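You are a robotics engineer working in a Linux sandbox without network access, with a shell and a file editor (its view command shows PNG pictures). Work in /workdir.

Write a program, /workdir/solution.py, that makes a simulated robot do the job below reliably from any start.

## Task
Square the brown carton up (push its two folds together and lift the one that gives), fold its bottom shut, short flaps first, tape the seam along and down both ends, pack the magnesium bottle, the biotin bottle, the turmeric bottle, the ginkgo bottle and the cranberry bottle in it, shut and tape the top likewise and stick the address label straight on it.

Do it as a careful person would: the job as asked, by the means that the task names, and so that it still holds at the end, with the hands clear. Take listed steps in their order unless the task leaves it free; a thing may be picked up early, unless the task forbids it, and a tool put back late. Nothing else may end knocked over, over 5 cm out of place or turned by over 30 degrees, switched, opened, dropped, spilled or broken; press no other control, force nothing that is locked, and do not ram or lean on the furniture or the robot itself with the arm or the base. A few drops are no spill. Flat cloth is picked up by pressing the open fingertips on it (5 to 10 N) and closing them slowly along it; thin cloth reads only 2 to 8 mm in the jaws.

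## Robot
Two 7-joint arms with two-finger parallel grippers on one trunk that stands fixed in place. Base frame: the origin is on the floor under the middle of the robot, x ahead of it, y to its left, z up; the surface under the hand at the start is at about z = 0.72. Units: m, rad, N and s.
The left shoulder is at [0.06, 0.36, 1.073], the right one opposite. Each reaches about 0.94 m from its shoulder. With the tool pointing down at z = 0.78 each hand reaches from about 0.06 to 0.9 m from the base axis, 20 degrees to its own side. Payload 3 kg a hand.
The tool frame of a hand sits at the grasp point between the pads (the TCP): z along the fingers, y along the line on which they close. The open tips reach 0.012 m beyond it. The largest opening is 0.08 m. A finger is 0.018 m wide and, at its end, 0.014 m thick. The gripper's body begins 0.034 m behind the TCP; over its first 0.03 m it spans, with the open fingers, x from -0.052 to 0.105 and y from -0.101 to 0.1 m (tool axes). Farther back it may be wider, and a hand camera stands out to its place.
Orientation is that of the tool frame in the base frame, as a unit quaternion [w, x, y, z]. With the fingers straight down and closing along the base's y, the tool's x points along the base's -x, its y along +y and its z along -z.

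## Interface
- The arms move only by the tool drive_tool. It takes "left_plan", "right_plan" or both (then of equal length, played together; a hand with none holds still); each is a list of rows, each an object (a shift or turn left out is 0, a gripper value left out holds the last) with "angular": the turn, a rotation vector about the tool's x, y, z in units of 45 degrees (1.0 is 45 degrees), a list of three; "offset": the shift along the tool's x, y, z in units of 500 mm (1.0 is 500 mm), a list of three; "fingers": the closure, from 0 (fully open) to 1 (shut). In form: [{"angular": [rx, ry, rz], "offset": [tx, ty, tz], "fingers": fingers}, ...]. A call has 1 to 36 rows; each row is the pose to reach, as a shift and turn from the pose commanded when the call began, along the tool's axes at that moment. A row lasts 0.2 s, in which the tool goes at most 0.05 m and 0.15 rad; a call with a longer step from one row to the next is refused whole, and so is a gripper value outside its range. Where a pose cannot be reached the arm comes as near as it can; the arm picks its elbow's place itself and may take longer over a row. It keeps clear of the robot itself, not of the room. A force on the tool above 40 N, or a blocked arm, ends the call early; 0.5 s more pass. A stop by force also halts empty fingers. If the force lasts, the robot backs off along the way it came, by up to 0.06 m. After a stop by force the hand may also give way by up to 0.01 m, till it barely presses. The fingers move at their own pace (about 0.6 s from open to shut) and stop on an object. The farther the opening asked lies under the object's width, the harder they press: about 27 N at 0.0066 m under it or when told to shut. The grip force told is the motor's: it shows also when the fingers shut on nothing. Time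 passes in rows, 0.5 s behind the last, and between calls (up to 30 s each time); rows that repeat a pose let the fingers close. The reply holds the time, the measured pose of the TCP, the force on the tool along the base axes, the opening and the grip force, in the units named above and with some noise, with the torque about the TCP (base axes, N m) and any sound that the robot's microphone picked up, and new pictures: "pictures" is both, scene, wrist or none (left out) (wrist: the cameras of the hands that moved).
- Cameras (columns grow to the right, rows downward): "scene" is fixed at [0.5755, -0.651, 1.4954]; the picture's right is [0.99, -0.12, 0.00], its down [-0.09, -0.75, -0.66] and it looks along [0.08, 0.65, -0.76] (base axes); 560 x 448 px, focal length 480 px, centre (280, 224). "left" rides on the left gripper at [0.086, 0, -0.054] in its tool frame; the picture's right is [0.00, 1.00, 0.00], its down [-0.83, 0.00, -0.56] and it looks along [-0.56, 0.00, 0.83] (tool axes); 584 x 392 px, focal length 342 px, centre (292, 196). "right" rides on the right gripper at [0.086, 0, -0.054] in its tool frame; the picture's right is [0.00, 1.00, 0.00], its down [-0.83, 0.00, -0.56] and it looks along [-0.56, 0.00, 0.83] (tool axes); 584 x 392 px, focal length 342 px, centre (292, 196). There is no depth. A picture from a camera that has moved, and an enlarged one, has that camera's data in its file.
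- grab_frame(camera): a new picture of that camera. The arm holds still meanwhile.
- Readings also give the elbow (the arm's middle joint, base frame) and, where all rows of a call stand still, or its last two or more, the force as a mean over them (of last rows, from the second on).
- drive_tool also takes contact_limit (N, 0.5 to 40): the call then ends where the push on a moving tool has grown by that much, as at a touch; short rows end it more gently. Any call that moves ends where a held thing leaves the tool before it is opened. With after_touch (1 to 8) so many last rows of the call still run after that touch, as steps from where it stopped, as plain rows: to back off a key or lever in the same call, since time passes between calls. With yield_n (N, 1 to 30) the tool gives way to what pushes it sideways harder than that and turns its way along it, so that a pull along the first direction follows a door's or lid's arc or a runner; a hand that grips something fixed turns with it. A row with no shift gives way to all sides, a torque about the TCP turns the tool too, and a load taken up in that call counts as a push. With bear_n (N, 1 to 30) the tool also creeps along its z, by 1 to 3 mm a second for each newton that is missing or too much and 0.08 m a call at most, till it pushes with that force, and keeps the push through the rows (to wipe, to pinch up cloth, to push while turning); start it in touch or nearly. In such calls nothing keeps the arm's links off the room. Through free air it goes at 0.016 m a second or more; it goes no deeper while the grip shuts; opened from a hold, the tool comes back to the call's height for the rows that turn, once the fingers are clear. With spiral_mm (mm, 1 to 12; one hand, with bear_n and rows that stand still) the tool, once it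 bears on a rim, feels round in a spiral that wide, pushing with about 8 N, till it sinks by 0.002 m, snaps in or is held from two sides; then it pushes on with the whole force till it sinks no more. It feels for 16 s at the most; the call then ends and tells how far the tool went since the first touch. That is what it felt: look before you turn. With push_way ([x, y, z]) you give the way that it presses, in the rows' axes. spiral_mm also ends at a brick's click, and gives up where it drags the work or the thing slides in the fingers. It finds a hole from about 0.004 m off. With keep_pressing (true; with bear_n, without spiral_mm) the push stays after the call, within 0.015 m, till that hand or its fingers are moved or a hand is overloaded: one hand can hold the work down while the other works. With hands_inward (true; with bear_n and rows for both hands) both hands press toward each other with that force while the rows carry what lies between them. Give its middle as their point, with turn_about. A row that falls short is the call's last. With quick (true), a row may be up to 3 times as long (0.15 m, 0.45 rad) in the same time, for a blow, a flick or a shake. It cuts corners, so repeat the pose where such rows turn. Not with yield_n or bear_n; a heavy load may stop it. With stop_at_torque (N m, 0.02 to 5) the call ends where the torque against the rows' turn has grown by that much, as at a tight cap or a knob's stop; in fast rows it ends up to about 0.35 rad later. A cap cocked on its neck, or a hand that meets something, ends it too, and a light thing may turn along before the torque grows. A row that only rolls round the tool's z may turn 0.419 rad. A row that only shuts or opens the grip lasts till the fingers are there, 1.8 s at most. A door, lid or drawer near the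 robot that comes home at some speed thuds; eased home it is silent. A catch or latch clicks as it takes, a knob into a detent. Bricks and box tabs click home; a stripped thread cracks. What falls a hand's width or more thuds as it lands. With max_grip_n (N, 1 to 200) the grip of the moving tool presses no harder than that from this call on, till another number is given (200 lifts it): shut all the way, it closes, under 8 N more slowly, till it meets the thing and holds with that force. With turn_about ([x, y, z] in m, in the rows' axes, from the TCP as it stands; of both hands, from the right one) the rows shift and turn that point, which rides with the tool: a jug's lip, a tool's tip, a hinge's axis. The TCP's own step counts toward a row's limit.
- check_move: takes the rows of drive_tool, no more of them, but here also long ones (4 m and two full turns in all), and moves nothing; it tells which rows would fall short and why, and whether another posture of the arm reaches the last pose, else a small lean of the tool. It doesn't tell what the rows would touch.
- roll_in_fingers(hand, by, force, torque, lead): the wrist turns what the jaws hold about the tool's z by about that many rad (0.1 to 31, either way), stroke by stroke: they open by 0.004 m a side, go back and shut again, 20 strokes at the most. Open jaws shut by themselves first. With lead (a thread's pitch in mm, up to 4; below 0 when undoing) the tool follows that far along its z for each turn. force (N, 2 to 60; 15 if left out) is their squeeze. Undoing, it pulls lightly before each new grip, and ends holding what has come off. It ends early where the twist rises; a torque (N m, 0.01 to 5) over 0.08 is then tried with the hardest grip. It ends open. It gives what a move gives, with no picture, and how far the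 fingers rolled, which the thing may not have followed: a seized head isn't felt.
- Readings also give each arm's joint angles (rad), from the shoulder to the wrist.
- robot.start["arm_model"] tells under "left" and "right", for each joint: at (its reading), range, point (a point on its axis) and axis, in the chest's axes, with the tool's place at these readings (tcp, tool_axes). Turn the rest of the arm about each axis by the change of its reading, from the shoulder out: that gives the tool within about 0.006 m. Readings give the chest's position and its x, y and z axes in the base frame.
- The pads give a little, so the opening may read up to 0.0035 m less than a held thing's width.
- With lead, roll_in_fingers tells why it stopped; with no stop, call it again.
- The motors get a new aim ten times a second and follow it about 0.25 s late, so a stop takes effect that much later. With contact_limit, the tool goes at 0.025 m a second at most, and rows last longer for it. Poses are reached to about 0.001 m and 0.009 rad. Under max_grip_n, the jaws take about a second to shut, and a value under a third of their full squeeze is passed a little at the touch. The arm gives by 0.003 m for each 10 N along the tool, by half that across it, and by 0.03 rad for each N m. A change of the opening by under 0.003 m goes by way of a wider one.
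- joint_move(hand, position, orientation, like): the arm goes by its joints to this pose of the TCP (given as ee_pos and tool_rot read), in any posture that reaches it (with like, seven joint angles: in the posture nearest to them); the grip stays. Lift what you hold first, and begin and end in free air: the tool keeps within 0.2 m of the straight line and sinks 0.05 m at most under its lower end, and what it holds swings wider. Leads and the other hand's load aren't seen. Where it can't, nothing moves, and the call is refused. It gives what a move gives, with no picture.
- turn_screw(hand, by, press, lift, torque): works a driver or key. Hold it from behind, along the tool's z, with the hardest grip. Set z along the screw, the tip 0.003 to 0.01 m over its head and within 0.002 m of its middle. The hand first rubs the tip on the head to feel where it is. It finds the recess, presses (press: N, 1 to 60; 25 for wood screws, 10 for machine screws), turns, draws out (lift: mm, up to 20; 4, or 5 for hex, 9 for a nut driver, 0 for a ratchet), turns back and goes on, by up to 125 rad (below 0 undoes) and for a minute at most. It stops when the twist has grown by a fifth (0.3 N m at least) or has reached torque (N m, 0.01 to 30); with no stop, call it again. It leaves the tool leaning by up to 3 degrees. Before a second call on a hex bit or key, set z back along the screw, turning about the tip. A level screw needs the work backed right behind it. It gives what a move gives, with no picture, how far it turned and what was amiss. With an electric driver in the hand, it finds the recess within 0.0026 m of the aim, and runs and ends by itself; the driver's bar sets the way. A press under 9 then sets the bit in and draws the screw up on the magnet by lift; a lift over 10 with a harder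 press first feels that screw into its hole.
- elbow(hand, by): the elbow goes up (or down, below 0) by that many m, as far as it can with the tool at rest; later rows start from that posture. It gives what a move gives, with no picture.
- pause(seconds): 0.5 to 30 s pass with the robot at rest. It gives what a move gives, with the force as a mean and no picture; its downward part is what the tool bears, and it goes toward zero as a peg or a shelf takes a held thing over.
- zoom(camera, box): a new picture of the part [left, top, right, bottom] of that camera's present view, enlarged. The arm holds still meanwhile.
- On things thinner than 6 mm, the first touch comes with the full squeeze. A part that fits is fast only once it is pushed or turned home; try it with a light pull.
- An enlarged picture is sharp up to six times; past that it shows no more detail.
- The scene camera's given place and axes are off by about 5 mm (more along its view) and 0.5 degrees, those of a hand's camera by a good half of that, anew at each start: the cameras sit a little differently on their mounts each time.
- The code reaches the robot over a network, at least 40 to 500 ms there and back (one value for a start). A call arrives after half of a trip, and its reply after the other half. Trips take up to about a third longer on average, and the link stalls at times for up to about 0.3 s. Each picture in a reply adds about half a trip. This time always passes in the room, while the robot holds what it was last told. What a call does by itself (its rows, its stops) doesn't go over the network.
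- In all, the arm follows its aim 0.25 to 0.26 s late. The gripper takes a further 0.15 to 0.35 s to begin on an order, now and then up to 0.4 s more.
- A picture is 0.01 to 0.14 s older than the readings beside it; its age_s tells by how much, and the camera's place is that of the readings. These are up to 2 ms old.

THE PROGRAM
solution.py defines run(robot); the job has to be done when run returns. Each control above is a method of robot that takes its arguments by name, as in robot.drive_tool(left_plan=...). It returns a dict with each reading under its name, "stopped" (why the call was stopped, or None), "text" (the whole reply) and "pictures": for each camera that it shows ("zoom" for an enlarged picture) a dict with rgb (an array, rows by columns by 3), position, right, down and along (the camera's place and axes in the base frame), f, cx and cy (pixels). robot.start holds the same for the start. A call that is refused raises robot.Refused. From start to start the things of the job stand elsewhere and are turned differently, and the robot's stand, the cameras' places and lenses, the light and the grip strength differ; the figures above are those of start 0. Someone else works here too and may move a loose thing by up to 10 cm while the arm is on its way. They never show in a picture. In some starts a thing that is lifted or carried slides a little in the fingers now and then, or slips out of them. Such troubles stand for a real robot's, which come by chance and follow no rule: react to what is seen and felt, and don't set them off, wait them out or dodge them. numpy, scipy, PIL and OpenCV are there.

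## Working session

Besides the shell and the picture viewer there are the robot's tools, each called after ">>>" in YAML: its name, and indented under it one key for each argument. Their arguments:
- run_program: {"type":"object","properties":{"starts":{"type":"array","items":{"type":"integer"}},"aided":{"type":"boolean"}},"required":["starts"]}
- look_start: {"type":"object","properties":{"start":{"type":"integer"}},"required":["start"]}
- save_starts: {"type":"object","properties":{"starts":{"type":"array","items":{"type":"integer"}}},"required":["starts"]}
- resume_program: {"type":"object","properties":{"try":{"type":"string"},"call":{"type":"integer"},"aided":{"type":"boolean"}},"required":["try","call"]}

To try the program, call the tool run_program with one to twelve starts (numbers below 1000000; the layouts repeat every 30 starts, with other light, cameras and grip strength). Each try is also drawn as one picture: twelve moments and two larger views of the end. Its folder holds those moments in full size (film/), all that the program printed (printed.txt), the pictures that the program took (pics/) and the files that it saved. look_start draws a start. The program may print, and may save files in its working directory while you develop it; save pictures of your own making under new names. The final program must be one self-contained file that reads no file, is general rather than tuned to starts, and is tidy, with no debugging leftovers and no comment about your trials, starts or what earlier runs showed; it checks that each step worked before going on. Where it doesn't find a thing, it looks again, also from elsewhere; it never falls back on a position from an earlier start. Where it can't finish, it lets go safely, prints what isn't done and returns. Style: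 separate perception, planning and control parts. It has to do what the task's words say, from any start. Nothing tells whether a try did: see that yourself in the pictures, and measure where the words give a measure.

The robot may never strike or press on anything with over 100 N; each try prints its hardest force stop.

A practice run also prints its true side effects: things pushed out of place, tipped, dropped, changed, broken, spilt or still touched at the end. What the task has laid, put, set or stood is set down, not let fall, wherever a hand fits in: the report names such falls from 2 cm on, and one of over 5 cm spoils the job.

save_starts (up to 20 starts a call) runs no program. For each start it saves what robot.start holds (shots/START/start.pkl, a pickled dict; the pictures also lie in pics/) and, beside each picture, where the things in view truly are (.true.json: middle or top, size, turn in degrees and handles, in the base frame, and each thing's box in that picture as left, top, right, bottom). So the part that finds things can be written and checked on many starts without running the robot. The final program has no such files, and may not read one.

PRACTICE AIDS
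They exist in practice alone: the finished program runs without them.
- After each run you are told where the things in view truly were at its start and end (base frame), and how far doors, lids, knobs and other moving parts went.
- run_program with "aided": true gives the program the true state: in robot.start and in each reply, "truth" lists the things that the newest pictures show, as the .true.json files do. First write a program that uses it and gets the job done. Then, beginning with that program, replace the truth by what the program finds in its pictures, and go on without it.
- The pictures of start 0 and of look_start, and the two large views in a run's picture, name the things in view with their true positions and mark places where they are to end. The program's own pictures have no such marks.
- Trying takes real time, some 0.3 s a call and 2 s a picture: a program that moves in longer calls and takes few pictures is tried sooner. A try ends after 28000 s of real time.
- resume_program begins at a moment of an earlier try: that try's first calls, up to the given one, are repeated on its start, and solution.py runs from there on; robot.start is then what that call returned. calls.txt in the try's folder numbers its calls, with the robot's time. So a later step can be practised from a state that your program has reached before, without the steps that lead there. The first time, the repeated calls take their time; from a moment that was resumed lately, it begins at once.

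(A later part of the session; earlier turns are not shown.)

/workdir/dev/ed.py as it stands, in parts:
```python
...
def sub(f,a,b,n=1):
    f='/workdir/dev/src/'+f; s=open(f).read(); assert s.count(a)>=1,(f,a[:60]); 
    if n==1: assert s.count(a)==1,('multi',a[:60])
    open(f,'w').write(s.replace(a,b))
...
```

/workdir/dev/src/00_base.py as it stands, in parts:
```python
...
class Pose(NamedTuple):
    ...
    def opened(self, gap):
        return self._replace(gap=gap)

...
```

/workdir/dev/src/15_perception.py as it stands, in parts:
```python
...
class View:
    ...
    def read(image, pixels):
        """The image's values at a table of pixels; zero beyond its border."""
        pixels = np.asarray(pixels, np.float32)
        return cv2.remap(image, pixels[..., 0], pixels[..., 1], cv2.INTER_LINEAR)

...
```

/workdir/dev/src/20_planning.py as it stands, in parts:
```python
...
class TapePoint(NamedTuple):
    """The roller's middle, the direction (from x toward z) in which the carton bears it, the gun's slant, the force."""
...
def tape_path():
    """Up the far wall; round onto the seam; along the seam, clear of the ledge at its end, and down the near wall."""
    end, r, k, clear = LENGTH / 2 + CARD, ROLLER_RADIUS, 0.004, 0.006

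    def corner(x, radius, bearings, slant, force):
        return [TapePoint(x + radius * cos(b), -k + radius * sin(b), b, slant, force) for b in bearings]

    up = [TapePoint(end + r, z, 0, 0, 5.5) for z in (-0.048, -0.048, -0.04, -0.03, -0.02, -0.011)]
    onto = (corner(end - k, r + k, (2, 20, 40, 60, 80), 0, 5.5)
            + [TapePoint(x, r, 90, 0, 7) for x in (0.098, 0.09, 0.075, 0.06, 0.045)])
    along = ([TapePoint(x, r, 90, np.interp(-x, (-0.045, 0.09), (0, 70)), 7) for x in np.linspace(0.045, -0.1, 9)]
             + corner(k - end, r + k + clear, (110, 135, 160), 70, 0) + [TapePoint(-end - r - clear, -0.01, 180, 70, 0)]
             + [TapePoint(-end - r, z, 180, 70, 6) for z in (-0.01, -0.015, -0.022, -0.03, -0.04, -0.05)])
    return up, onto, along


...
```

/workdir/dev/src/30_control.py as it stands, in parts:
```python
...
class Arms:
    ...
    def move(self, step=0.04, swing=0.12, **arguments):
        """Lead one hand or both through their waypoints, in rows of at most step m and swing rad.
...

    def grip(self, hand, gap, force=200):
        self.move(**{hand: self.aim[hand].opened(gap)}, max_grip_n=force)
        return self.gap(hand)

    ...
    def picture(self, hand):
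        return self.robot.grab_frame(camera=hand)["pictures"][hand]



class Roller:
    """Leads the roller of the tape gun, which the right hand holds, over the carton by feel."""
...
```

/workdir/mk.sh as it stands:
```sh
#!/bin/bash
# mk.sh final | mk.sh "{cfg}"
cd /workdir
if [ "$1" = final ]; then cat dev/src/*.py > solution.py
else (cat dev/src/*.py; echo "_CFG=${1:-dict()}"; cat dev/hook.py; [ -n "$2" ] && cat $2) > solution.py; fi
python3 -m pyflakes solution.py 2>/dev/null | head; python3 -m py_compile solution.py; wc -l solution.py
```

```bash
cd /workdir; sed -n 331,760p dev/src/40_job.py
```

```text
    def fold_bottom_in(self):
        """Fold the short flaps down, and a long one over them far enough to keep them there."""
        arms, deep = self.arms, self.carton["left"] > 20
        frame = rim_frame(self.carton) @ level(0, 0, 0, 90)
        ways = {hand: [within(frame, part) for part in pinch_fold(hand, deep)] for hand in HANDS}
        for hand in HANDS:
            self.come(hand, ways[hand][0][0].moved(0.06 * SIDE[hand] * Y), "from the side")
        self.expect(far=85.0, near=85.0, left=45.0 if deep else 28.0)
        for part, step in enumerate((0.02, 0.006, 0.04, 0.01)):
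            arms.move(**{hand: ways[hand][part] for hand in HANDS}, step=step)
            if part == 1 and min(arms.force(hand)[2] for hand in HANDS) < 3:
                raise Trouble("a short flap is not under the finger")

    def fold_bottom_shut(self):
        """Press the leaning long flap down, which pins the carton, and fold the other one over."""
        arms, rim = self.arms, rim_frame(self.carton)
        second, first = sorted(HANDS, key=self.carton.get)
        angles = {first: (20, 45, 62, 80, 97, 97, 97, 97, 95, 75, 55, 35, 15),
                  second: (-15, 0, 5, 5, 0, 30, 60, 80, 95, 75, 55, 35, 15)}
        ways = {hand: [rim @ long_flap_push(hand, angle) for angle in angles[hand]] for hand in HANDS}
        for hand in HANDS:
            self.come(hand, ways[hand][0].moved(vec(0, 0.05 * SIDE[hand], 0.03)), "from the side")
        arms.move(**{hand: way[0] for hand, way in ways.items()})
        self.expect(**{first: 52.0, second: 44.0})
        arms.move(**ways, step=0.006)
        arms.move(**{hand: arms.aim[hand].moved(vec(0, 0.03 * SIDE[hand], 0.06)) for hand in HANDS})

    def tip_over(self):
        """Take the carton between both hands and lay it on its end, the open top toward the robot."""
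        arms, frame = self.arms, carton_frame(self.carton)
        goal = new_carton(ON_END, self.table_edge + 0.148, -0.18, 0.0, 180 - self.carton["corner"])
        for hand in HANDS:
            self.come(hand, (frame @ side_squeeze(hand, 0.03)).moved(0.05 * Z), "against the sides")
        arms.move(**{hand: frame @ side_squeeze(hand, 0.015) for hand in HANDS})
        for clearance in np.arange(-0.003, -0.0125, -0.0015):
            arms.move(**{hand: frame @ side_squeeze(hand, clearance) for hand in HANDS}, step=0.004)
            if (arms.force("left") - arms.force("right")) @ frame.R[:, 1] / 2 > 8:
                break
        else:
            raise Trouble("the hands did not meet the carton")
        self.expected = [goal]
        frames = carry_frames(self.carton, carton_frame(goal) @ Pose(np.zeros(3), turn(Y, 180)), 0.01)
        arms.move(**{hand: [way @ side_squeeze(hand, clearance) for way in frames[:-1]] for hand in HANDS}, step=0.02)
        arms.move(**{hand: [frames[-1] @ side_squeeze(hand, c) for c in (clearance, 0.004, 0.025)] for hand in HANDS}, step=0.005)

    def stand_upright(self):
        frame = carton_frame(self.carton)
        self.stand_by("right")
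        self.pinch(frame @ Pose(vec(0, SIDE_WALL, WALL / 2 + 0.064), pointing(0, 90), 0.04), "upright pinch")
        upright = new_carton(UPRIGHT, self.table_edge + 0.135, -0.146, 0.0, self.carton["corner"])
        self.carry_by_flap(upright, {**upright, **standing_spot(self.table_edge, self.bottles, UPRIGHT, False)})

    # -------------------------------------------------------------------------------------- taping

    def take_gun(self):
        """Grip the handle with one finger against the roll, which braces the gun against twisting in the fingers."""
        arms = self.arms
        for _ in range(4):
            believed = self.gun
            grip = place_of(believed) @ GUN_GRIP
            self.come("right", grip.moved(0.05 * grip.R[:, 0] + 0.21 * Z).opened(0.08), "down")
            place = find_gun([self.view("right")])
            self.gun = place or self.seek("tape gun", find_gun, "right", believed)
            if place and not astray(place, believed, 0.015, 6):
                break
        else:
            raise Trouble("the tape gun is not found from above")
        grip = place_of(self.gun) @ GUN_GRIP
        behind = grip.moved(0.013 * grip.R[:, 0])
        arms.move(right=[behind.moved(0.08 * Z).opened(0.05), behind.moved(0.025 * Z)])
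        arms.settle(right=behind)
        arms.grip("right", 0.028)
        arms.shift("right", -0.018 * grip.R[:, 0], step=0.004)
        if abs(arms.grip("right", 0.0) - 0.022) > 0.004:
            arms.grip("right", 0.05)
            raise Trouble("the fingers did not catch the tape gun's handle")
        self.in_hand["right"] = "gun"
        self.gun_seat = find_gun_seat(self.view("right"), arms.pose("right"))
        arms.shift("right", 0.04 * Z, step=0.02)

    def put_gun(self, place):
        arms, grip = self.arms, place_of(place) @ GUN_GRIP
        if arms.aim["right"].R[2, 2] > -0.9:
            arms.move(right=[Pose(vec(0.5, -0.4, 1.1), gun_pose(0, 0, 90).R), Pose(vec(0.6, -0.43, 1.0), DOWN), grip.moved(0.08 * Z)])
        arms.move(right=[grip.moved(0.04 * Z), grip.moved(0.012 * Z)])
        arms.move(right=grip.moved(-0.008 * Z), step=0.004, contact_limit=3)
        arms.grip("right", 0.04)
        self.in_hand["right"], self.gun = None, place
        arms.move(right=[arms.aim["right"].moved(0.008 * grip.R[:, 0] + up * Z) for up in (0.003, 0.1)])

    def seal(self):
        """Press the two leaning long flaps down and tape them."""
        rim = rim_frame(self.carton)
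        self.come("right", Pose(vec(0.55, -0.42, HIGH - 0.04), DOWN), "down")
        self.come("left", rim @ seam_hold(-0.045, 0, 0.065), "down")
        self.arms.move(left=rim @ seam_hold(-0.045, 0, 0), step=0.006)
        self.arms.press("left", 20, 8)
        self.tape()

    def tape(self):
        """With the left hand holding the flaps shut, run the gun up the far end, along the seam and down the near end."""
        arms = self.arms
        end = "bottom" if self.carton["stance"] == UPSIDE_DOWN else "top"
        self.expect(**dict.fromkeys(FLAPS, 90.0))
        self.stand_by("right")
        self.glance("right")
        lid = lid_frame(self.carton)
        up, onto, along = tape_path()
        self.take_gun()
        arms.heard("rip")
        roller = self.hang_gun(lid, up[0])
        trim = roller.meet_wall(up[0])
        roller.follow(up, trim)
        trim = roller.follow(onto, trim)
        if not arms.heard("rip"):
            raise Trouble("the tape did not catch")
        here = arms.aim["left"]
        arms.lean_on("left", [here.moved(0.04 * Z), here.moved(vec(-0.01, 0.1, 0.07)),
                              Pose(here.p + vec(-0.01, 0.14, 0.07), pointing(-120, 60)), lid @ side_hold(0.04), lid @ side_hold(0)], 20)
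        roller.follow(along, trim)
        x, z = along[-1][:2]
        arms.move(right=[roller.pose(x - 0.038, z, 65), roller.pose(x - 0.068, 0, 60)], step=0.01)
        arms.move(right=roller.pose(x - 0.068, 0.1, 40))
        self.put_gun(self.gun_home if end == "top" else self.gun)
        arms.shift("left", vec(0, 0.05, 0.08))
        self.inspect_tape(end)

    def hang_gun(self, lid, start):
        """Bring the gun, hanging, before the far wall; allow for how it has shifted in the fingers on the way."""
        arms = self.arms
        above = lid @ gun_pose(start.x + 0.028, 0.08, 0)
        arms.move(right=[arms.aim["right"]._replace(p=vec(0.68, -0.45, above.p[2] - 0.07)),
                         Pose(vec(0.7, -0.4, above.p[2] - 0.03), pointing(90, 90)), above.moved(vec(-0.015, -0.16, 0))])
        seat = find_gun_seat(self.view("right"), arms.pose("right"))
        change = {name: seat[name] - self.gun_seat[name] if seat and self.gun_seat else 0.0 for name in ("aside", "sink", "pivot")}
        if abs(change["pivot"]) > 25:
            raise Trouble("the tape gun has turned in the fingers")
        roller = Roller(arms, lid, seat_shift(change))
        arms.move(right=[roller.pose(start.x + out, z, 0) for out, z in ((0.028, 0.03), (0.028, start.z), (0.014, start.z))])
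        return roller

    def inspect_tape(self, end):
        self.part_hands()
        poses = seam_viewpoints(self.carton)
        for hand in HANDS:
            self.come(hand, poses[hand], "looking back")
        views = [self.view(hand) for hand in HANDS]
        if not self.recognise(views, [self.carton]):
            raise Trouble("the carton cannot be made out")
        bare = bare_parts_of_seam(views, self.carton)
        if bare:
            print(f"The {end} has no tape " + " and ".join(bare))
        elif min(self.carton[flap] for flap in HANDS) < 60:
            print(f"The {end} has not stayed shut")
        else:
            self.sealed.add(end)

    # ------------------------------------------------------------------------------------- packing

    def spread_flaps(self):
        """Bend the long top flaps outward till they stay level, out of the hand's way."""
        arms, rim = self.arms, rim_frame(self.carton)
        first = {hand: -self.carton[hand] - 14 for hand in HANDS}
        ways = {hand: [rim @ long_flap_spread(hand, angle) for angle in (*np.linspace(first[hand], 168, 14), 148, 128, 108, 88, 70)]
                for hand in HANDS}
        for hand in HANDS:
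            self.come(hand, ways[hand][0].moved(vec(0, 0.1 * SIDE[hand], 0.1)), "across")
        arms.move(**{hand: [way[0].moved(0.05 * Z), way[0]] for hand, way in ways.items()})
        self.expect(left=-92.0, right=-92.0)
        arms.move(**ways, step=0.007)

    def sight_bottle(self, bottle, R):
        """Bring the open hand over a standing bottle. Gives its grip, or None if the bottle is not as it was believed."""
        believed = self.bottles[bottle.name]
        self.come("left", cap_grip(bottle, believed, R).moved(0.1 * Z).opened(0.08), "down")
        place = find_bottle([self.view("left")], bottle, believed)
        if place and place["stance"] == UPRIGHT and not astray(place, believed, 0.012, 1):
            self.bottles[bottle.name] = place
            return cap_grip(bottle, place, R)
        self.bottles[bottle.name] = self.seek_bottle(bottle, believed)
        return None

    def close_on(self, grip, width):
        """Come gently along the fingers onto a part of a bottle that is so wide; tells whether they caught it."""
        arms = self.arms
        before = grip.moved(-0.035 * grip.R[:, 2]).opened(width + 0.02)
        self.come("left", before.at_height(max(before.p[2], CARRY_HEIGHT - 0.045)), "down")
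        arms.move(left=before, step=0.03)
        if not arms.move(left=grip, step=0.005, contact_limit=6) and abs(arms.grip("left", 0.0) - width + 0.001) < 0.0032:
            return True
        arms.grip("left", before.gap + 0.004)
        arms.move(left=[before.opened(None), before.moved(0.08 * Z)])
        return False

    def take_bottle(self, bottle, grip, width):
        if not self.close_on(grip, width):
            raise Trouble(f"the fingers did not catch the {bottle.name} bottle")
        self.in_hand["left"], self.taken_at = bottle, grip

    def set_bottle_down(self, pose):
        arms = self.arms
        arms.move(left=pose.moved(-0.008 * Z), step=0.004, contact_limit=3)
        if arms.gap("left") < 0.012:
            raise Trouble("the bottle has slipped from the fingers")
        arms.grip("left", arms.gap("left") + 0.007)
        self.in_hand["left"] = None

    def put_bottle(self, pose, height=CARRY_HEIGHT):
        """Carry the held bottle at this height to where the hand has this pose, and set it down."""
        arms = self.arms
        arms.move(left=[arms.aim["left"].at_height(height), pose.at_height(height), pose.moved(0.012 * Z)], step=0.035)
        self.set_bottle_down(pose)
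        arms.move(left=arms.aim["left"].at_height(CARRY_HEIGHT))

    def others(self, bottle):
        return {other: self.bottles[other.name] for other in BOTTLES if other != bottle and other.name in self.bottles}

    def free_spot(self, bottle):
        return bottle_spot(self.others(bottle).values(), self.bare_table, self.table_edge, self.bottles[bottle.name])

    def roomiest_at(self, bottle, poses):
        """The best of these poses of the hand at a bottle, if any has room; a spread flap gives way to the hand."""
        firm = [solid for other, state in self.others(bottle).items() for solid in other.shape(state)]
        firm += carton_shape({**self.carton, "left": -160.0} if self.carton["left"] < -70 else self.carton)
        firm += feeder_shape(self.label) if self.label else []
        return roomiest(poses, cloud(firm), cloud(carton_shape(self.carton)))

    def raising_grips(self, bottle, place):
        """Where to take a lying bottle and where to stand it, if there is room for both."""
        grips = [self.roomiest_at(bottle, poses) for poses in (lying_grips(bottle, place, True), raised_grips(bottle))]
        return grips if all(grips) else None

    def height_over_others(self, bottle):
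        """How high the hand has to carry a lying bottle."""
        return 0.03 + max([TABLE + 0.008] + [other.shape(state)[0][:, 2].max() for other, state in self.others(bottle).items()])

    def move_bottle_aside(self, bottle):
        place, spot = self.bottles[bottle.name], self.free_spot(bottle)
        if place["stance"] == LYING:
            self.raise_bottle(bottle)
            return
        grip = self.sight_bottle(bottle, reaching(place))
        if grip:
            self.take_bottle(bottle, grip, bottle.cap_width)
            self.put_bottle(cap_grip(bottle, spot, grip.R))
            self.bottles[bottle.name] = {**spot, "stance": UPRIGHT}

    def raise_bottle(self, bottle):
        """Stand a fallen bottle up, or lay it where there is room for that. Which end is a pale cap may have to be felt."""
        arms = self.arms
        seen = self.bottles[bottle.name] = self.seek_bottle(bottle, self.bottles[bottle.name])
        if seen["stance"] != LYING:
            return
        for place in (seen, end_for_end(bottle, seen)) if bottle.cap_colour == "pale" else (seen,):
            grips = self.raising_grips(bottle, place)
            if grips is None:
                self.shift_fallen_bottle(bottle)
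                return
            grip, end = grips
            if self.close_on(grip, bottle.cap_width):
                self.in_hand["left"], self.taken_at = bottle, grip
                arms.move(left=raising_way(grip, end, self.height_over_others(bottle), arms.reply["left_joint angles"][6]), step=0.02)
                self.set_bottle_down(end)
                arms.move(left=[arms.aim["left"].moved(-0.04 * end.R[:, 2]), arms.aim["left"].moved(vec(0, 0.05, 0.2))])
                self.bottles[bottle.name] = {"x": end.p[0], "y": end.p[1], "yaw": 0.0, "stance": UPRIGHT}
                return

    def shift_fallen_bottle(self, bottle):
        place, spot = self.bottles[bottle.name], self.free_spot(bottle)
        grip = self.roomiest_at(bottle, lying_grips(bottle, place, False))
        if grip is None:
            raise Trouble(f"there is no room to take the {bottle.name} bottle")
        self.take_bottle(bottle, grip, bottle.width)
        self.put_bottle(grip.moved(place_of(spot).p - place_of(place).p), self.height_over_others(bottle))
        self.bottles[bottle.name] = {**place, "x": spot["x"], "y": spot["y"]}

    def pack(self):
        """Pack the bottles in turn; a fallen one is stood up first, and waits if there is no room for that yet."""
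        def blocked(bottle):
            place = self.bottles[bottle.name]
            return place["stance"] == LYING and self.raising_grips(bottle, place) is None

        self.stand_by("right")
        for _ in range(3 * len(BOTTLES)):
            bottle = min((bottle for bottle in BOTTLES if bottle.name in self.bottles), key=blocked, default=None)
            if bottle is None:
                return
            if self.bottles[bottle.name]["stance"] == LYING or out_of_reach(self.bottles[bottle.name]):
                self.move_bottle_aside(bottle)
            else:
                self.pack_bottle(bottle)

    def pack_bottle(self, bottle):
        x, y, yaw, lean = PACKING[bottle.name]
        held = turn(Y, -lean) @ DOWN
        grip = self.sight_bottle(bottle, turn(Z, packing_turn(self.bottles[bottle.name], yaw)) @ held)
        if grip is None:
            return
        self.take_bottle(bottle, grip, bottle.cap_width)
        self.glance("right")
        slot = rim_frame(self.carton) @ Pose(vec(x, y, 0), turn(Z, yaw) @ held)
        if np.linalg.norm(rotation_between(grip.R, slot.R)) > 1:
            midway = turn(Z, packing_turn(self.bottles[bottle.name], yaw) / 2 + yaw / 2) @ held
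            self.arms.move(left=[grip.at_height(CARRY_HEIGHT), Pose(vec(0.72, 0.13, CARRY_HEIGHT), midway)], swing=0.15)
        self.put_bottle(slot.at_height(CARTON_FLOOR + bottle.height - 0.001))
        self.packed.append(bottle.name)
        del self.bottles[bottle.name]
        self.arms.move(left=self.arms.aim["left"]._replace(p=vec(0.66, 0.1, CARRY_HEIGHT)))

    # ------------------------------------------------------------------------------------- the top

    def shut_top(self):
        """Fold the short flaps down and the long ones over them; one hand always presses, so the carton stays put."""
        arms, carton, rim = self.arms, self.carton, rim_frame(self.carton)

        def bring_over(hand, x, gap):
            way = [rim @ long_flap_lift(hand, angle, x, gap) for angle in np.linspace(carton[hand] - 12, 86, 20)]
            outside = way[0].moved(0.038 * SIDE[hand] * rim.R[:, 1])
            arms.move(**{hand: [arms.aim[hand].moved(vec(0, 0.03 * SIDE[hand], 0.04)), outside.moved(0.07 * Z), outside, way[0]]})
            arms.move(**{hand: way}, step=0.01)

        def fold_short(hand, end, gap, radius):
            way = [rim @ short_flap_push(hand, end, angle, gap, radius) for angle in np.linspace(-15, 92, 13)]
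            arms.move(**{hand: [arms.aim[hand].at_height(way[0].p[2] + 0.05), way[0].moved(0.05 * Z), way[0]]})
            arms.move(**{hand: way}, step=0.008)
            arms.press(hand, 14)

        for hand in HANDS:
            self.come(hand, rim @ Pose(vec(0, 0.17 * SIDE[hand], 0.12), from_side(hand, 40), 0.0), "from the side")
        self.expect(far=88.0, near=88.0, right=45.0, left=13.0)
        if min(carton["far"], carton["near"]) <= 55:
            hold = rim @ tip_at(vec(-0.02, 0.066, 0), from_side("left", 40), 0.04, -1)
            arms.lean_on("left", [hold.moved(0.05 * Z), hold], 14)
            fold_short("right", 1, 0.0, 0.05)
            fold_short("left", -1, 0.08, 0.066)
        bring_over("right", 0.085, 0.0)
        arms.press("right", 14)
        if carton["left"] < 0:
            bring_over("left", -0.03, 0.06)
            arms.move(left=[rim @ long_flap_lift("left", angle, -0.03, 0.06) for angle in (75, 55, 35, 15, -5)], step=0.015)
        way = [rim @ seam_sweep(angle) for angle in np.linspace(-10, 86, 11)]
        arms.move(left=[arms.aim["left"].moved(vec(-0.02, 0.03, 0.07)), Pose(way[0].p + vec(-0.02, 0.04, 0.09), pointing(-120, 60)),
                        way[0].moved(0.06 * Z), way[0]])
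        arms.move(left=way, step=0.01)
        arms.press("left", 20)
        arms.move(right=[arms.aim["right"].moved(vec(0, -0.04, 0.05)), arms.aim["right"]._replace(p=vec(0.64, -0.38, HIGH - 0.04))])
        self.expected = []
        self.tape()

    def label_on_lid(self):
        """Look at the carton from the right, and find the label on its lid."""
        self.stand_by("right")
        views = [self.view("right")]
        if not self.recognise(views, [self.carton]):
            raise Trouble("the carton cannot be made out")
        return find_label(views, lid_frame(self.carton).p[2], self.carton["yaw"] + np.arange(-88, 90, 4), self.carton)

    def stick_label(self):
        label = self.label_on_lid()
        if label is None:
            self.take_label()
            self.lay_label()
            self.stand_by("left")
            label = self.label_on_lid()
            if label is None:
                raise Trouble("the label is not on the lid")
        self.press_label(label)
        label = self.label_on_lid()
        if label is None:
            raise Trouble("the label has not stayed on the lid")
        if abs(wrap(label["yaw"] - self.carton["yaw"], 90)) > 8:
            raise GiveUp("the label sticks askew")
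        self.labelled = True

    def take_label(self):
        """Pinch the label's free end and draw it off the feeder."""
        arms = self.arms
        self.label = self.seek("label", lambda views: find_label(views, LABEL_ON_FEEDER, np.arange(-60, 61, 4)), "left", self.label)
        pinch, feeder = label_pinch(self.label), place_of(self.label)
        self.come("left", pinch.moved(-0.07 * pinch.R[:, 2]), "forward")
        arms.move(left=pinch, step=0.02)
        arms.grip("left", 0.0)
        arms.move(left=[pinch.opened(None).moved(feeder.R @ vec(-back, 0, up))
                        for back, up in ((0.02, 0.005), (0.06, 0.015), (0.11, 0.03), (0.14, 0.08))], step=0.01)
        arms.move(left=arms.aim["left"].at_height(0.99), step=0.03)

    def lay_label(self):
        arms = self.arms
        self.glance("right")
        way = [lid_frame(self.carton) @ label_lay(*angles)
               for angles in ((52, 32), (45, 34), (35, 37), (25, 40), (15, 44), (7, 48), (1, 48))]
        arms.move(left=[way[0].at_height(0.99), way[0].moved(0.03 * Z)], step=0.03)
        arms.move(left=way, step=0.01)
        arms.grip("left", 0.012)
        back = -place_of(self.carton).R[:, 0]
        arms.shift("left", 0.05 * back + 0.005 * Z, step=0.005)
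        arms.shift("left", 0.03 * back + 0.15 * Z)

    def press_label(self, label):
        """Dab the label down all over with the right fingertips."""
        arms = self.arms
        dabs = [place_of(label, label["z"]) @ tip_at(vec(x, y, 0), DOWN, 0.0) for x in (0, 0.038, -0.038) for y in (-0.018, 0.018)]
        self.stand_by("left")
        self.come("right", dabs[0].moved(0.02 * Z), "down")
        for dab in dabs:
            arms.move(right=[arms.aim["right"].at_height(dab.p[2] + 0.012), dab.moved(0.012 * Z)], step=0.02)
            if not arms.move(right=dab.moved(-0.006 * Z), step=0.003, contact_limit=3):
                raise Trouble("the fingers did not meet the lid")
            arms.move(right=[arms.aim["right"]] * 5, bear_n=8)
        arms.shift("right", 0.1 * Z)

    def undone(self):
        """The parts of the job that are not known to be done."""
        parts = [("squaring the carton", self.carton is not None and self.carton["stance"] != LYING),
                 ("shutting and taping the bottom", "bottom" in self.sealed),
                 *((f"packing the {bottle.name} bottle", bottle.name in self.packed) for bottle in BOTTLES),
                 ("shutting and taping the top", "top" in self.sealed), ("sticking the label on", self.labelled)]
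        return [name for name, done in parts if not done]


def run(robot):
    job = Job(robot)
    try:
        job.run()
    except (GiveUp, Trouble) as reason:
        print("Giving up:", reason)
        job.back_off()
    undone = job.undone()
    print("Not done: " + "; ".join(undone) if undone else "The carton is packed, taped and labelled.")
```

```bash
cd /workdir; cp -r dev/src dev/src_bak4; cat dev/ed.py; cat lg.sh tr.sh; ./tr.sh 075_start15 215 240 230; ls runs | tail -8
```

```text
import re
def sub(f,a,b,n=1):
    f='/workdir/dev/src/'+f; s=open(f).read(); assert s.count(a)>=1,(f,a[:60]); 
    if n==1: assert s.count(a)==1,('multi',a[:60])
    open(f,'w').write(s.replace(a,b))
def redef(f,name,text):
    """replace a top-level function or a method"""
    f='/workdir/dev/src/'+f; s=open(f).read()
    m=list(re.finditer(r'^( *)def %s\(.*?(?=^\1(def |class |@|# -|[A-Z_]+(, [A-Z_]+)* = )|^(def |class )|\Z)'%name,s,re.S|re.M)); assert len(m)==1,(name,len(m)); m=m[0]
    old=m.group(0); tail=old[len(old.rstrip('\n')):]
    open(f,'w').write(s[:m.start()]+(text.strip('\n')+tail if text else '')+s[m.end():])
B,T,P,L,C,J='00_base.py','10_things.py','15_perception.py','20_planning.py','30_control.py','40_job.py'
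#!/bin/bash
# compact log: lg.sh rundir
grep -v -e "^  find_bottle 8" -e "^  find_label 8" -e "^  find_gun 8" /workdir/runs/$1/log.txt | sed -e 's/ bbf=.*//; s/ bw=.*//; s/ btf=.*//; s/ wall [0-9]*//; s/upside down/UD/; s/right=/r/; s/far=/f/; s/left=/l/; s/near=/n/; s/corner=/c/; s/ bottle//' | cut -c1-${2:-170}
#!/bin/bash
awk -v a=$2 -v b=$3 '$1>=a && $1<=b' /workdir/runs/$1/trace.txt | sed 's/ q\[[^]]*\]//g; s/drive //; s/roll_along:[0-9]*/ra/; s/heard: //; s/stopped in row/STOP/; s/(\(left\|right\) hand): //; s/  */ /g; s/\[ /[/g; s/ \]/]/g' | cut -c1-${4:-110}
215 135 come:1416 L [0.598 0.093 1.043] F[-0.1 0.1 -0.4] g0.0799 | 
217 138 come:1416 L [0.597 0.223 1.046] F[0.2 -0.5 -0.3] g0.0799 | 
219 141 come:1416 L [0.596 0.092 1.045] F[-0.2 -0.1 0.3] g0.0799 | 
221 144 come:1416 L [0.512 0.336 1.044] F[-0.1 1.3 -0.6] g0.0799 | 
223 147 come:1416 L [0.515 0.203 1.045] F[-0.6 -0.3 -0.2] g0.0799 | 
225 153 joint come:1415 L [0.682 0.314 1.079] F[-0.4 0.2 -0.9] g0.0799 | 
226 155 come:1416 L [0.681 0.314 0.906] F[-0.8 0.5 0.] g0.0599 | 
227 156 close_on:1775 L [0.683 0.316 0.778] F[0.2 -0.3 0.7] g0.0599 | 
228 158 close_on:1776 L [0.677 0.305 0.745] F[0.6 0.6 0.5] g0.0599 | 
229 160 close_on:1776 L [0.677 0.306 0.746] F[-0.5 0.1 1.1] g0.0398 | 
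230 168 raise_bottle:1849 L [0.681 0.161 0.839] F[-0.8 -0.2 -0.7] g0.0398 | 
231 170 raise_bottle:1849 L [0.681 0.161 0.839] F[-0.7 -0.6 -0.7] g0.0398 | left hand out of reach, approached as far as the arm can: row 6 (row 6: joint 1, 7 at its end (1 is at the shoulder); short by 0.001 m and 0.087 rad)
232 173 set_bottle_down:1789 L [0.681 0.162 0.804] F[0.7 0.1 -0.1] g0.0398 | STOP 12 the force on the tool changed by as much as was asked; the commanded pose now lies on the row's line, as far along as the tool got
233 174 set_bottle_down:1792 L [0.681 0.161 0.804] F[-0.3 -0.5 0.] g0.0468 | 
234 176 raise_bottle:1851 L [0.677 0.211 1.004] F[0. 0.5 -0.2] g0.0468 | 
235 181 joint come:1415 L [0.68 0.16 1.08] F[0.2 0.2 0.8] g0.0468 | 
236 183 come:1416 L [0.678 0.161 0.904] F[0.5 -0.5 0.8] g0.0798 | 
238 185 come:1416 L [0.534 0.225 1.043] F[-0.3 0.2 -0.4] g0.0798 | 
240 188 come:1416 L [0.538 0.095 1.044] F[-0.5 0.3 -0.2] g0.0798 | 
071_start15
071_start2
071_start3
071_start8
072_start15
073_start15
074_start15
075_start15
```

```bash
cd /workdir; cat > /tmp/e.py <<'EOF'
exec(open('/workdir/dev/ed.py').read())
sub(L,'''             + corner(k - end, r + k + clear, (110, 135, 160), 70, 0) + [TapePoint(-end - r - clear, -0.01, 180, 70, 0)]
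             + [TapePoint(-end - r, z, 180, 70, 6) for z in (-0.01, -0.015, -0.022, -0.03, -0.04, -0.05)])''',
'''             + corner(k - end, r + k + clear, (110, 135, 160), 74, 0) + [TapePoint(-end - r - clear, -0.01, 180, 76, 0)]
             + [TapePoint(-end - r, z, 180, 76, 6) for z in (-0.01, -0.015, -0.022, -0.03, -0.04, -0.05)])''')
sub(J,'''        change = {name: seat[name] - self.gun_seat[name] if seat and self.gun_seat else 0.0 for name in ("aside", "sink", "pivot")}
        if abs(change["pivot"]) > 25:''','''        change = {name: seat[name] - self.gun_seat[name] if seat and self.gun_seat else 0.0 for name in ("aside", "sink", "pivot")}
        if abs(change["pivot"]) > 25 or self.gun_seat and not seat:''')
sub(C,'''    def grip(self, hand, gap, force=200):
        self.move(**{hand: self.aim[hand].opened(gap)}, max_grip_n=force)''','''    def grip(self, hand, gap):
        self.move(**{hand: self.aim[hand].opened(gap)}, max_grip_n=200)''')
sub(C,'''["pictures"][hand]



class''','''["pictures"][hand]


class''')
EOF
python3 /tmp/e.py; ./mk.sh "dict(maxtries=4,maxtrouble=3)"
```

```text
2105 solution.py
```

>>> run_program:
  starts: [60,61,62,63,64,65,66,67,68,69,70,71]

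```text
start 60: the program ran to its end; ended at 1647 s after 898 calls; force stops 0; side effects: none; picture: runs/076_start60/film.png
truly, at the start (base frame, m): brown carton middle [0.662, -0.082, 0.722], turned -72.0 degrees; magnesium bottle middle [0.618, 0.085, 0.764], turned -71.0 degrees; brown carton inside top [0.615, -0.097, 0.798], turned -72.0 degrees; biotin bottle middle [0.648, 0.242, 0.758], turned -137.0 degrees; turmeric bottle middle [0.72, 0.125, 0.763], turned -72.0 degrees; ginkgo bottle middle [0.73, 0.2, 0.761], turned -108.0 degrees; cranberry bottle middle [0.831, 0.089, 0.762], turned -123.0 degrees; address label middle [0.89, 0.228, 0.795], turned -87.0 degrees; brown carton left bottom flap middle [0.567, -0.081, 0.728], turned to 0.0 degrees (shut 90.0, open 0.0); brown carton front bottom flap middle [0.573, -0.111, 0.722], turned to 0.0 degrees (shut 90.0, open 0.0); display hook middle [0.721, 0.363, 0.755], turned -90.0 degrees; brown carton back bottom flap middle [0.619, -0.253, 0.731], turned to 0.0 degrees (shut 90.0, open 0.0); display hook middle [0.721, 0.415, 0.755], turned -90.0 degrees; brown carton left wall middle [0.653, -0.053, 0.728], turned to 2.0 degrees (shut 90.0, open 0.0); stand post middle [0.815, 0.375, 0.809], turned -90.0 degrees; brown carton back wall middle [0.709, -0.224, 0.731], turned to 178.0 degrees (shut 90.0, open 0.0)
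truly, at the end (base frame, m): brown carton middle [0.621, -0.046, 0.777], turned 1.0 degrees; magnesium bottle middle [0.624, -0.121, 0.768], turned -70.0 degrees; brown carton inside top [0.622, -0.122, 0.728], turned 1.0 degrees; biotin bottle middle [0.575, -0.15, 0.765], turned -137.0 degrees; turmeric bottle middle [0.72, 0.125, 0.763], turned -72.0 degrees; ginkgo bottle middle [0.73, 0.2, 0.761], turned -108.0 degrees; cranberry bottle middle [0.647, 0.16, 0.762], turned -122.0 degrees; address label middle [0.89, 0.228, 0.795], turned -87.0 degrees; brown carton left top flap middle [0.518, -0.124, 0.867], turned to 0.0 degrees (shut 90.0, open 0.0); brown carton front top flap middle [0.621, -0.007, 0.836], turned to -86.3 degrees (shut 90.0, open 0.0); brown carton back top flap middle [0.629, -0.237, 0.835], turned to -86.6 degrees (shut 90.0, open 0.0); brown carton left wall middle [0.518, -0.124, 0.777], turned to 87.5 degrees (shut 90.0, open 0.0); brown carton back wall middle [0.629, -0.199, 0.777], turned to 92.5 degrees (shut 90.0, open 0.0); brown carton right top flap middle [0.732, -0.121, 0.867], turned to -0.0 degrees (shut 90.0, open 0.0); brown carton left bottom flap middle [0.556, -0.122, 0.725], turned to 89.7 degrees (shut 90.0, open 0.0); brown carton front bottom flap middle [0.621, -0.084, 0.722], turned to 90.1 degrees (shut 90.0, open 0.0)
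truly, parts that move: brown carton left bottom flap turns from 90 (shut) to 0 (open) degrees: 0 at the start, 0 to 91.7 on the way, 89.7 at the end; brown carton front bottom flap turns from 90 (shut) to 0 (open) degrees: 0 at the start, -1.5 to 90.3 on the way, 90.1 at the end; brown carton back bottom flap turns from 90 (shut) to 0 (open) degrees: 0 at the start, -1.4 to 90.3 on the way, 90 at the end; brown carton left wall turns from 90 (shut) to 0 (open) degrees: 2 at the start, 2 to 87.7 on the way, 87.5 at the end; brown carton back wall turns from 90 (shut) to 0 (open) degrees: 178 at the start, 45 to 178 on the way, 92.5 at the end; brown carton right wall turns from 90 (shut) to 0 (open) degrees: 2 at the start, 2 to 135 on the way, 87.5 at the end; brown carton left top flap turns from 90 (shut) to 0 (open) degrees: 0 at the start, 0 to 0 on the way, 0 at the end; brown carton front top flap turns from 90 (shut) to 0 (open) degrees: 0 at the start, -158.9 to 2.9 on the way, -86.3 at the end
Trying again: it found no way there; nothing moved
Trying again: it found no way there; nothing moved

start 61: the program ran to its end; ended at 929 s after 526 calls; force stops 0; side effects: none; picture: runs/076_start61/film.png
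truly, at the start (base frame, m): brown carton middle [0.7, -0.036, 0.722], turned -96.0 degrees; magnesium bottle middle [0.602, 0.129, 0.764], turned -65.0 degrees; brown carton inside top [0.651, -0.031, 0.798], turned -96.0 degrees; biotin bottle middle [0.653, 0.239, 0.758], turned -87.0 degrees; turmeric bottle middle [0.703, 0.132, 0.763], turned -60.0 degrees; ginkgo bottle middle [0.759, 0.24, 0.761], turned -113.0 degrees; cranberry bottle middle [0.821, 0.166, 0.762], turned -101.0 degrees; address label middle [0.936, 0.211, 0.795], turned -115.0 degrees; brown carton back bottom flap middle [0.591, -0.176, 0.731], turned to 0.0 degrees (shut 90.0, open 0.0); brown carton right bottom flap middle [0.592, -0.206, 0.724], turned to -0.0 degrees (shut 90.0, open 0.0); brown carton front bottom flap middle [0.607, -0.026, 0.722], turned to 0.0 degrees (shut 90.0, open 0.0); brown carton back wall middle [0.685, -0.185, 0.731], turned to 178.0 degrees (shut 90.0, open 0.0); brown carton left bottom flap middle [0.614, 0.003, 0.728], turned to 0.0 degrees (shut 90.0, open 0.0); brown carton right wall middle [0.682, -0.216, 0.724], turned to 2.0 degrees (shut 90.0, open 0.0); brown carton left wall middle [0.704, -0.006, 0.728], turned to 2.0 degrees (shut 90.0, open 0.0); display hook middle [0.721, 0.363, 0.755], turned -90.0 degrees
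truly, at the end (base frame, m): brown carton middle [0.51, 0.133, 0.777], turned 85.0 degrees; magnesium bottle middle [0.575, 0.136, 0.767], turned 13.0 degrees; cranberry bottle middle [0.821, 0.166, 0.762], turned -101.0 degrees; address label middle [0.936, 0.211, 0.795], turned -115.0 degrees; brown carton left top flap middle [0.578, 0.022, 0.867], turned to -0.0 degrees (shut 90.0, open 0.0); brown carton left wall middle [0.578, 0.022, 0.777], turned to 87.6 degrees (shut 90.0, open 0.0); brown carton back top flap middle [0.702, 0.122, 0.837], turned to -83.9 degrees (shut 90.0, open 0.0); brown carton front top flap middle [0.472, 0.136, 0.836], turned to -86.2 degrees (shut 90.0, open 0.0); brown carton right top flap middle [0.595, 0.206, 0.854], turned to 49.0 degrees (shut 90.0, open 0.0); brown carton back wall middle [0.664, 0.125, 0.777], turned to 92.4 degrees (shut 90.0, open 0.0)
truly, parts that move: brown carton back bottom flap turns from 90 (shut) to 0 (open) degrees: 0 at the start, -1.5 to 90.3 on the way, 90 at the end; brown carton right bottom flap turns from 90 (shut) to 0 (open) degrees: -0 at the start, -0 to 92.4 on the way, 89.7 at the end; brown carton front bottom flap turns from 90 (shut) to 0 (open) degrees: 0 at the start, -1.5 to 90.3 on the way, 90 at the end; brown carton back wall turns from 90 (shut) to 0 (open) degrees: 178 at the start, 45 to 178 on the way, 92.4 at the end; brown carton left bottom flap turns from 90 (shut) to 0 (open) degrees: 0 at the start, 0 to 91.2 on the way, 89.7 at the end; brown carton right wall turns from 90 (shut) to 0 (open) degrees: 2 at the start, 2 to 135 on the way, 87.6 at the end; brown carton left wall turns from 90 (shut) to 0 (open) degrees: 2 at the start, 2 to 87.8 on the way, 87.6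 at the end; brown carton back top flap turns from 90 (shut) to 0 (open) degrees: 0 at the start, -158.4 to 2.1 on the way, -83.9 at the end
Giving up: the turmeric bottle is nowhere to be seen
Not done: packing the turmeric bottle; packing the ginkgo bottle; packing the cranberry bottle; shutting and taping the top; sticking the label on

start 62: the program ran to its end; ended at 1252 s after 712 calls; force stops 0; side effects: order magnesium on the floor; picture: runs/076_start62/film.png
truly, at the start (base frame, m): brown carton middle [0.678, -0.104, 0.722], turned -78.0 degrees; magnesium bottle middle [0.615, 0.063, 0.764], turned -92.0 degrees; brown carton inside top [0.63, -0.114, 0.798], turned -78.0 degrees; biotin bottle middle [0.603, 0.211, 0.758], turned -71.0 degrees; turmeric bottle middle [0.709, 0.122, 0.763], turned -57.0 degrees; ginkgo bottle middle [0.621, 0.134, 0.761], turned -86.0 degrees; cranberry bottle middle [0.788, 0.145, 0.762], turned -99.0 degrees; address label middle [0.926, 0.218, 0.795], turned -77.0 degrees; brown carton back bottom flap middle [0.617, -0.269, 0.731], turned to 0.0 degrees (shut 90.0, open 0.0); brown carton back wall middle [0.709, -0.25, 0.731], turned to 178.0 degrees (shut 90.0, open 0.0); brown carton right bottom flap middle [0.627, -0.298, 0.724], turned to -0.0 degrees (shut 90.0, open 0.0); brown carton right wall middle [0.715, -0.28, 0.724], turned to 2.0 degrees (shut 90.0, open 0.0); brown carton front bottom flap middle [0.587, -0.123, 0.722], turned to 0.0 degrees (shut 90.0, open 0.0); brown carton left bottom flap middle [0.584, -0.093, 0.728], turned to 0.0 degrees (shut 90.0, open 0.0); brown carton left wall middle [0.672, -0.074, 0.728], turned to 2.0 degrees (shut 90.0, open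 0.0); brown carton back top flap middle [0.801, -0.231, 0.731], turned to 0.0 degrees (shut 90.0, open 0.0)
truly, at the end (base frame, m): brown carton inside top [0.379, 0.081, 0.167], turned 91.0 degrees; turmeric bottle middle [0.721, 0.163, 0.763], turned -82.0 degrees; ginkgo bottle middle [0.627, 0.215, 0.761], turned -160.0 degrees; cranberry bottle middle [0.788, 0.145, 0.762], turned -99.0 degrees; address label middle [0.926, 0.218, 0.795], turned -77.0 degrees
truly, parts that move: brown carton back bottom flap turns from 90 (shut) to 0 (open) degrees: 0 at the start, -1.5 to 90.3 on the way, 89.9 at the end; brown carton back wall turns from 90 (shut) to 0 (open) degrees: 178 at the start, 45 to 178 on the way, 91.9 at the end; brown carton right bottom flap turns from 90 (shut) to 0 (open) degrees: -0 at the start, -0 to 92.3 on the way, 89.7 at the end; brown carton right wall turns from 90 (shut) to 0 (open) degrees: 2 at the start, 2 to 135 on the way, 88.1 at the end; brown carton front bottom flap turns from 90 (shut) to 0 (open) degrees: 0 at the start, -1.5 to 90.3 on the way, 89.9 at the end; brown carton left bottom flap turns from 90 (shut) to 0 (open) degrees: 0 at the start, 0 to 91.7 on the way, 89.7 at the end; brown carton left wall turns from 90 (shut) to 0 (open) degrees: 2 at the start, 2 to 88.3 on the way, 88.1 at the end; brown carton back top flap turns from 90 (shut) to 0 (open) degrees: 0 at the start, -129.2 to 3.3 on the way, -84.9 at the end
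The bottom has not stayed shut
Trying again: the fingers did not catch the turmeric bottle
Trying again: the fingers did not catch the turmeric bottle
Trying again: the carton cannot be made out
Trying again: the carton cannot be made out
Trying again: the carton cannot be made out
Trying again: the carton cannot be made out
Trying again: the carton cannot be made out
Trying again: the carton cannot be made out
Trying again: the carton cannot be made out
Trying again: the carton cannot be made out
Trying again: the carton cannot be made out
Trying again: the carton cannot be made out
Trying again: the carton cannot be made out
Giving up: the carton cannot be made out
Not done: packing the turmeric bottle; packing the ginkgo bottle; packing the cranberry bottle; shutting and taping the top; sticking the label on

start 63: the program ran to its end; ended at 1870 s after 950 calls; force stops 0; side effects: none; picture: runs/076_start63/film.png
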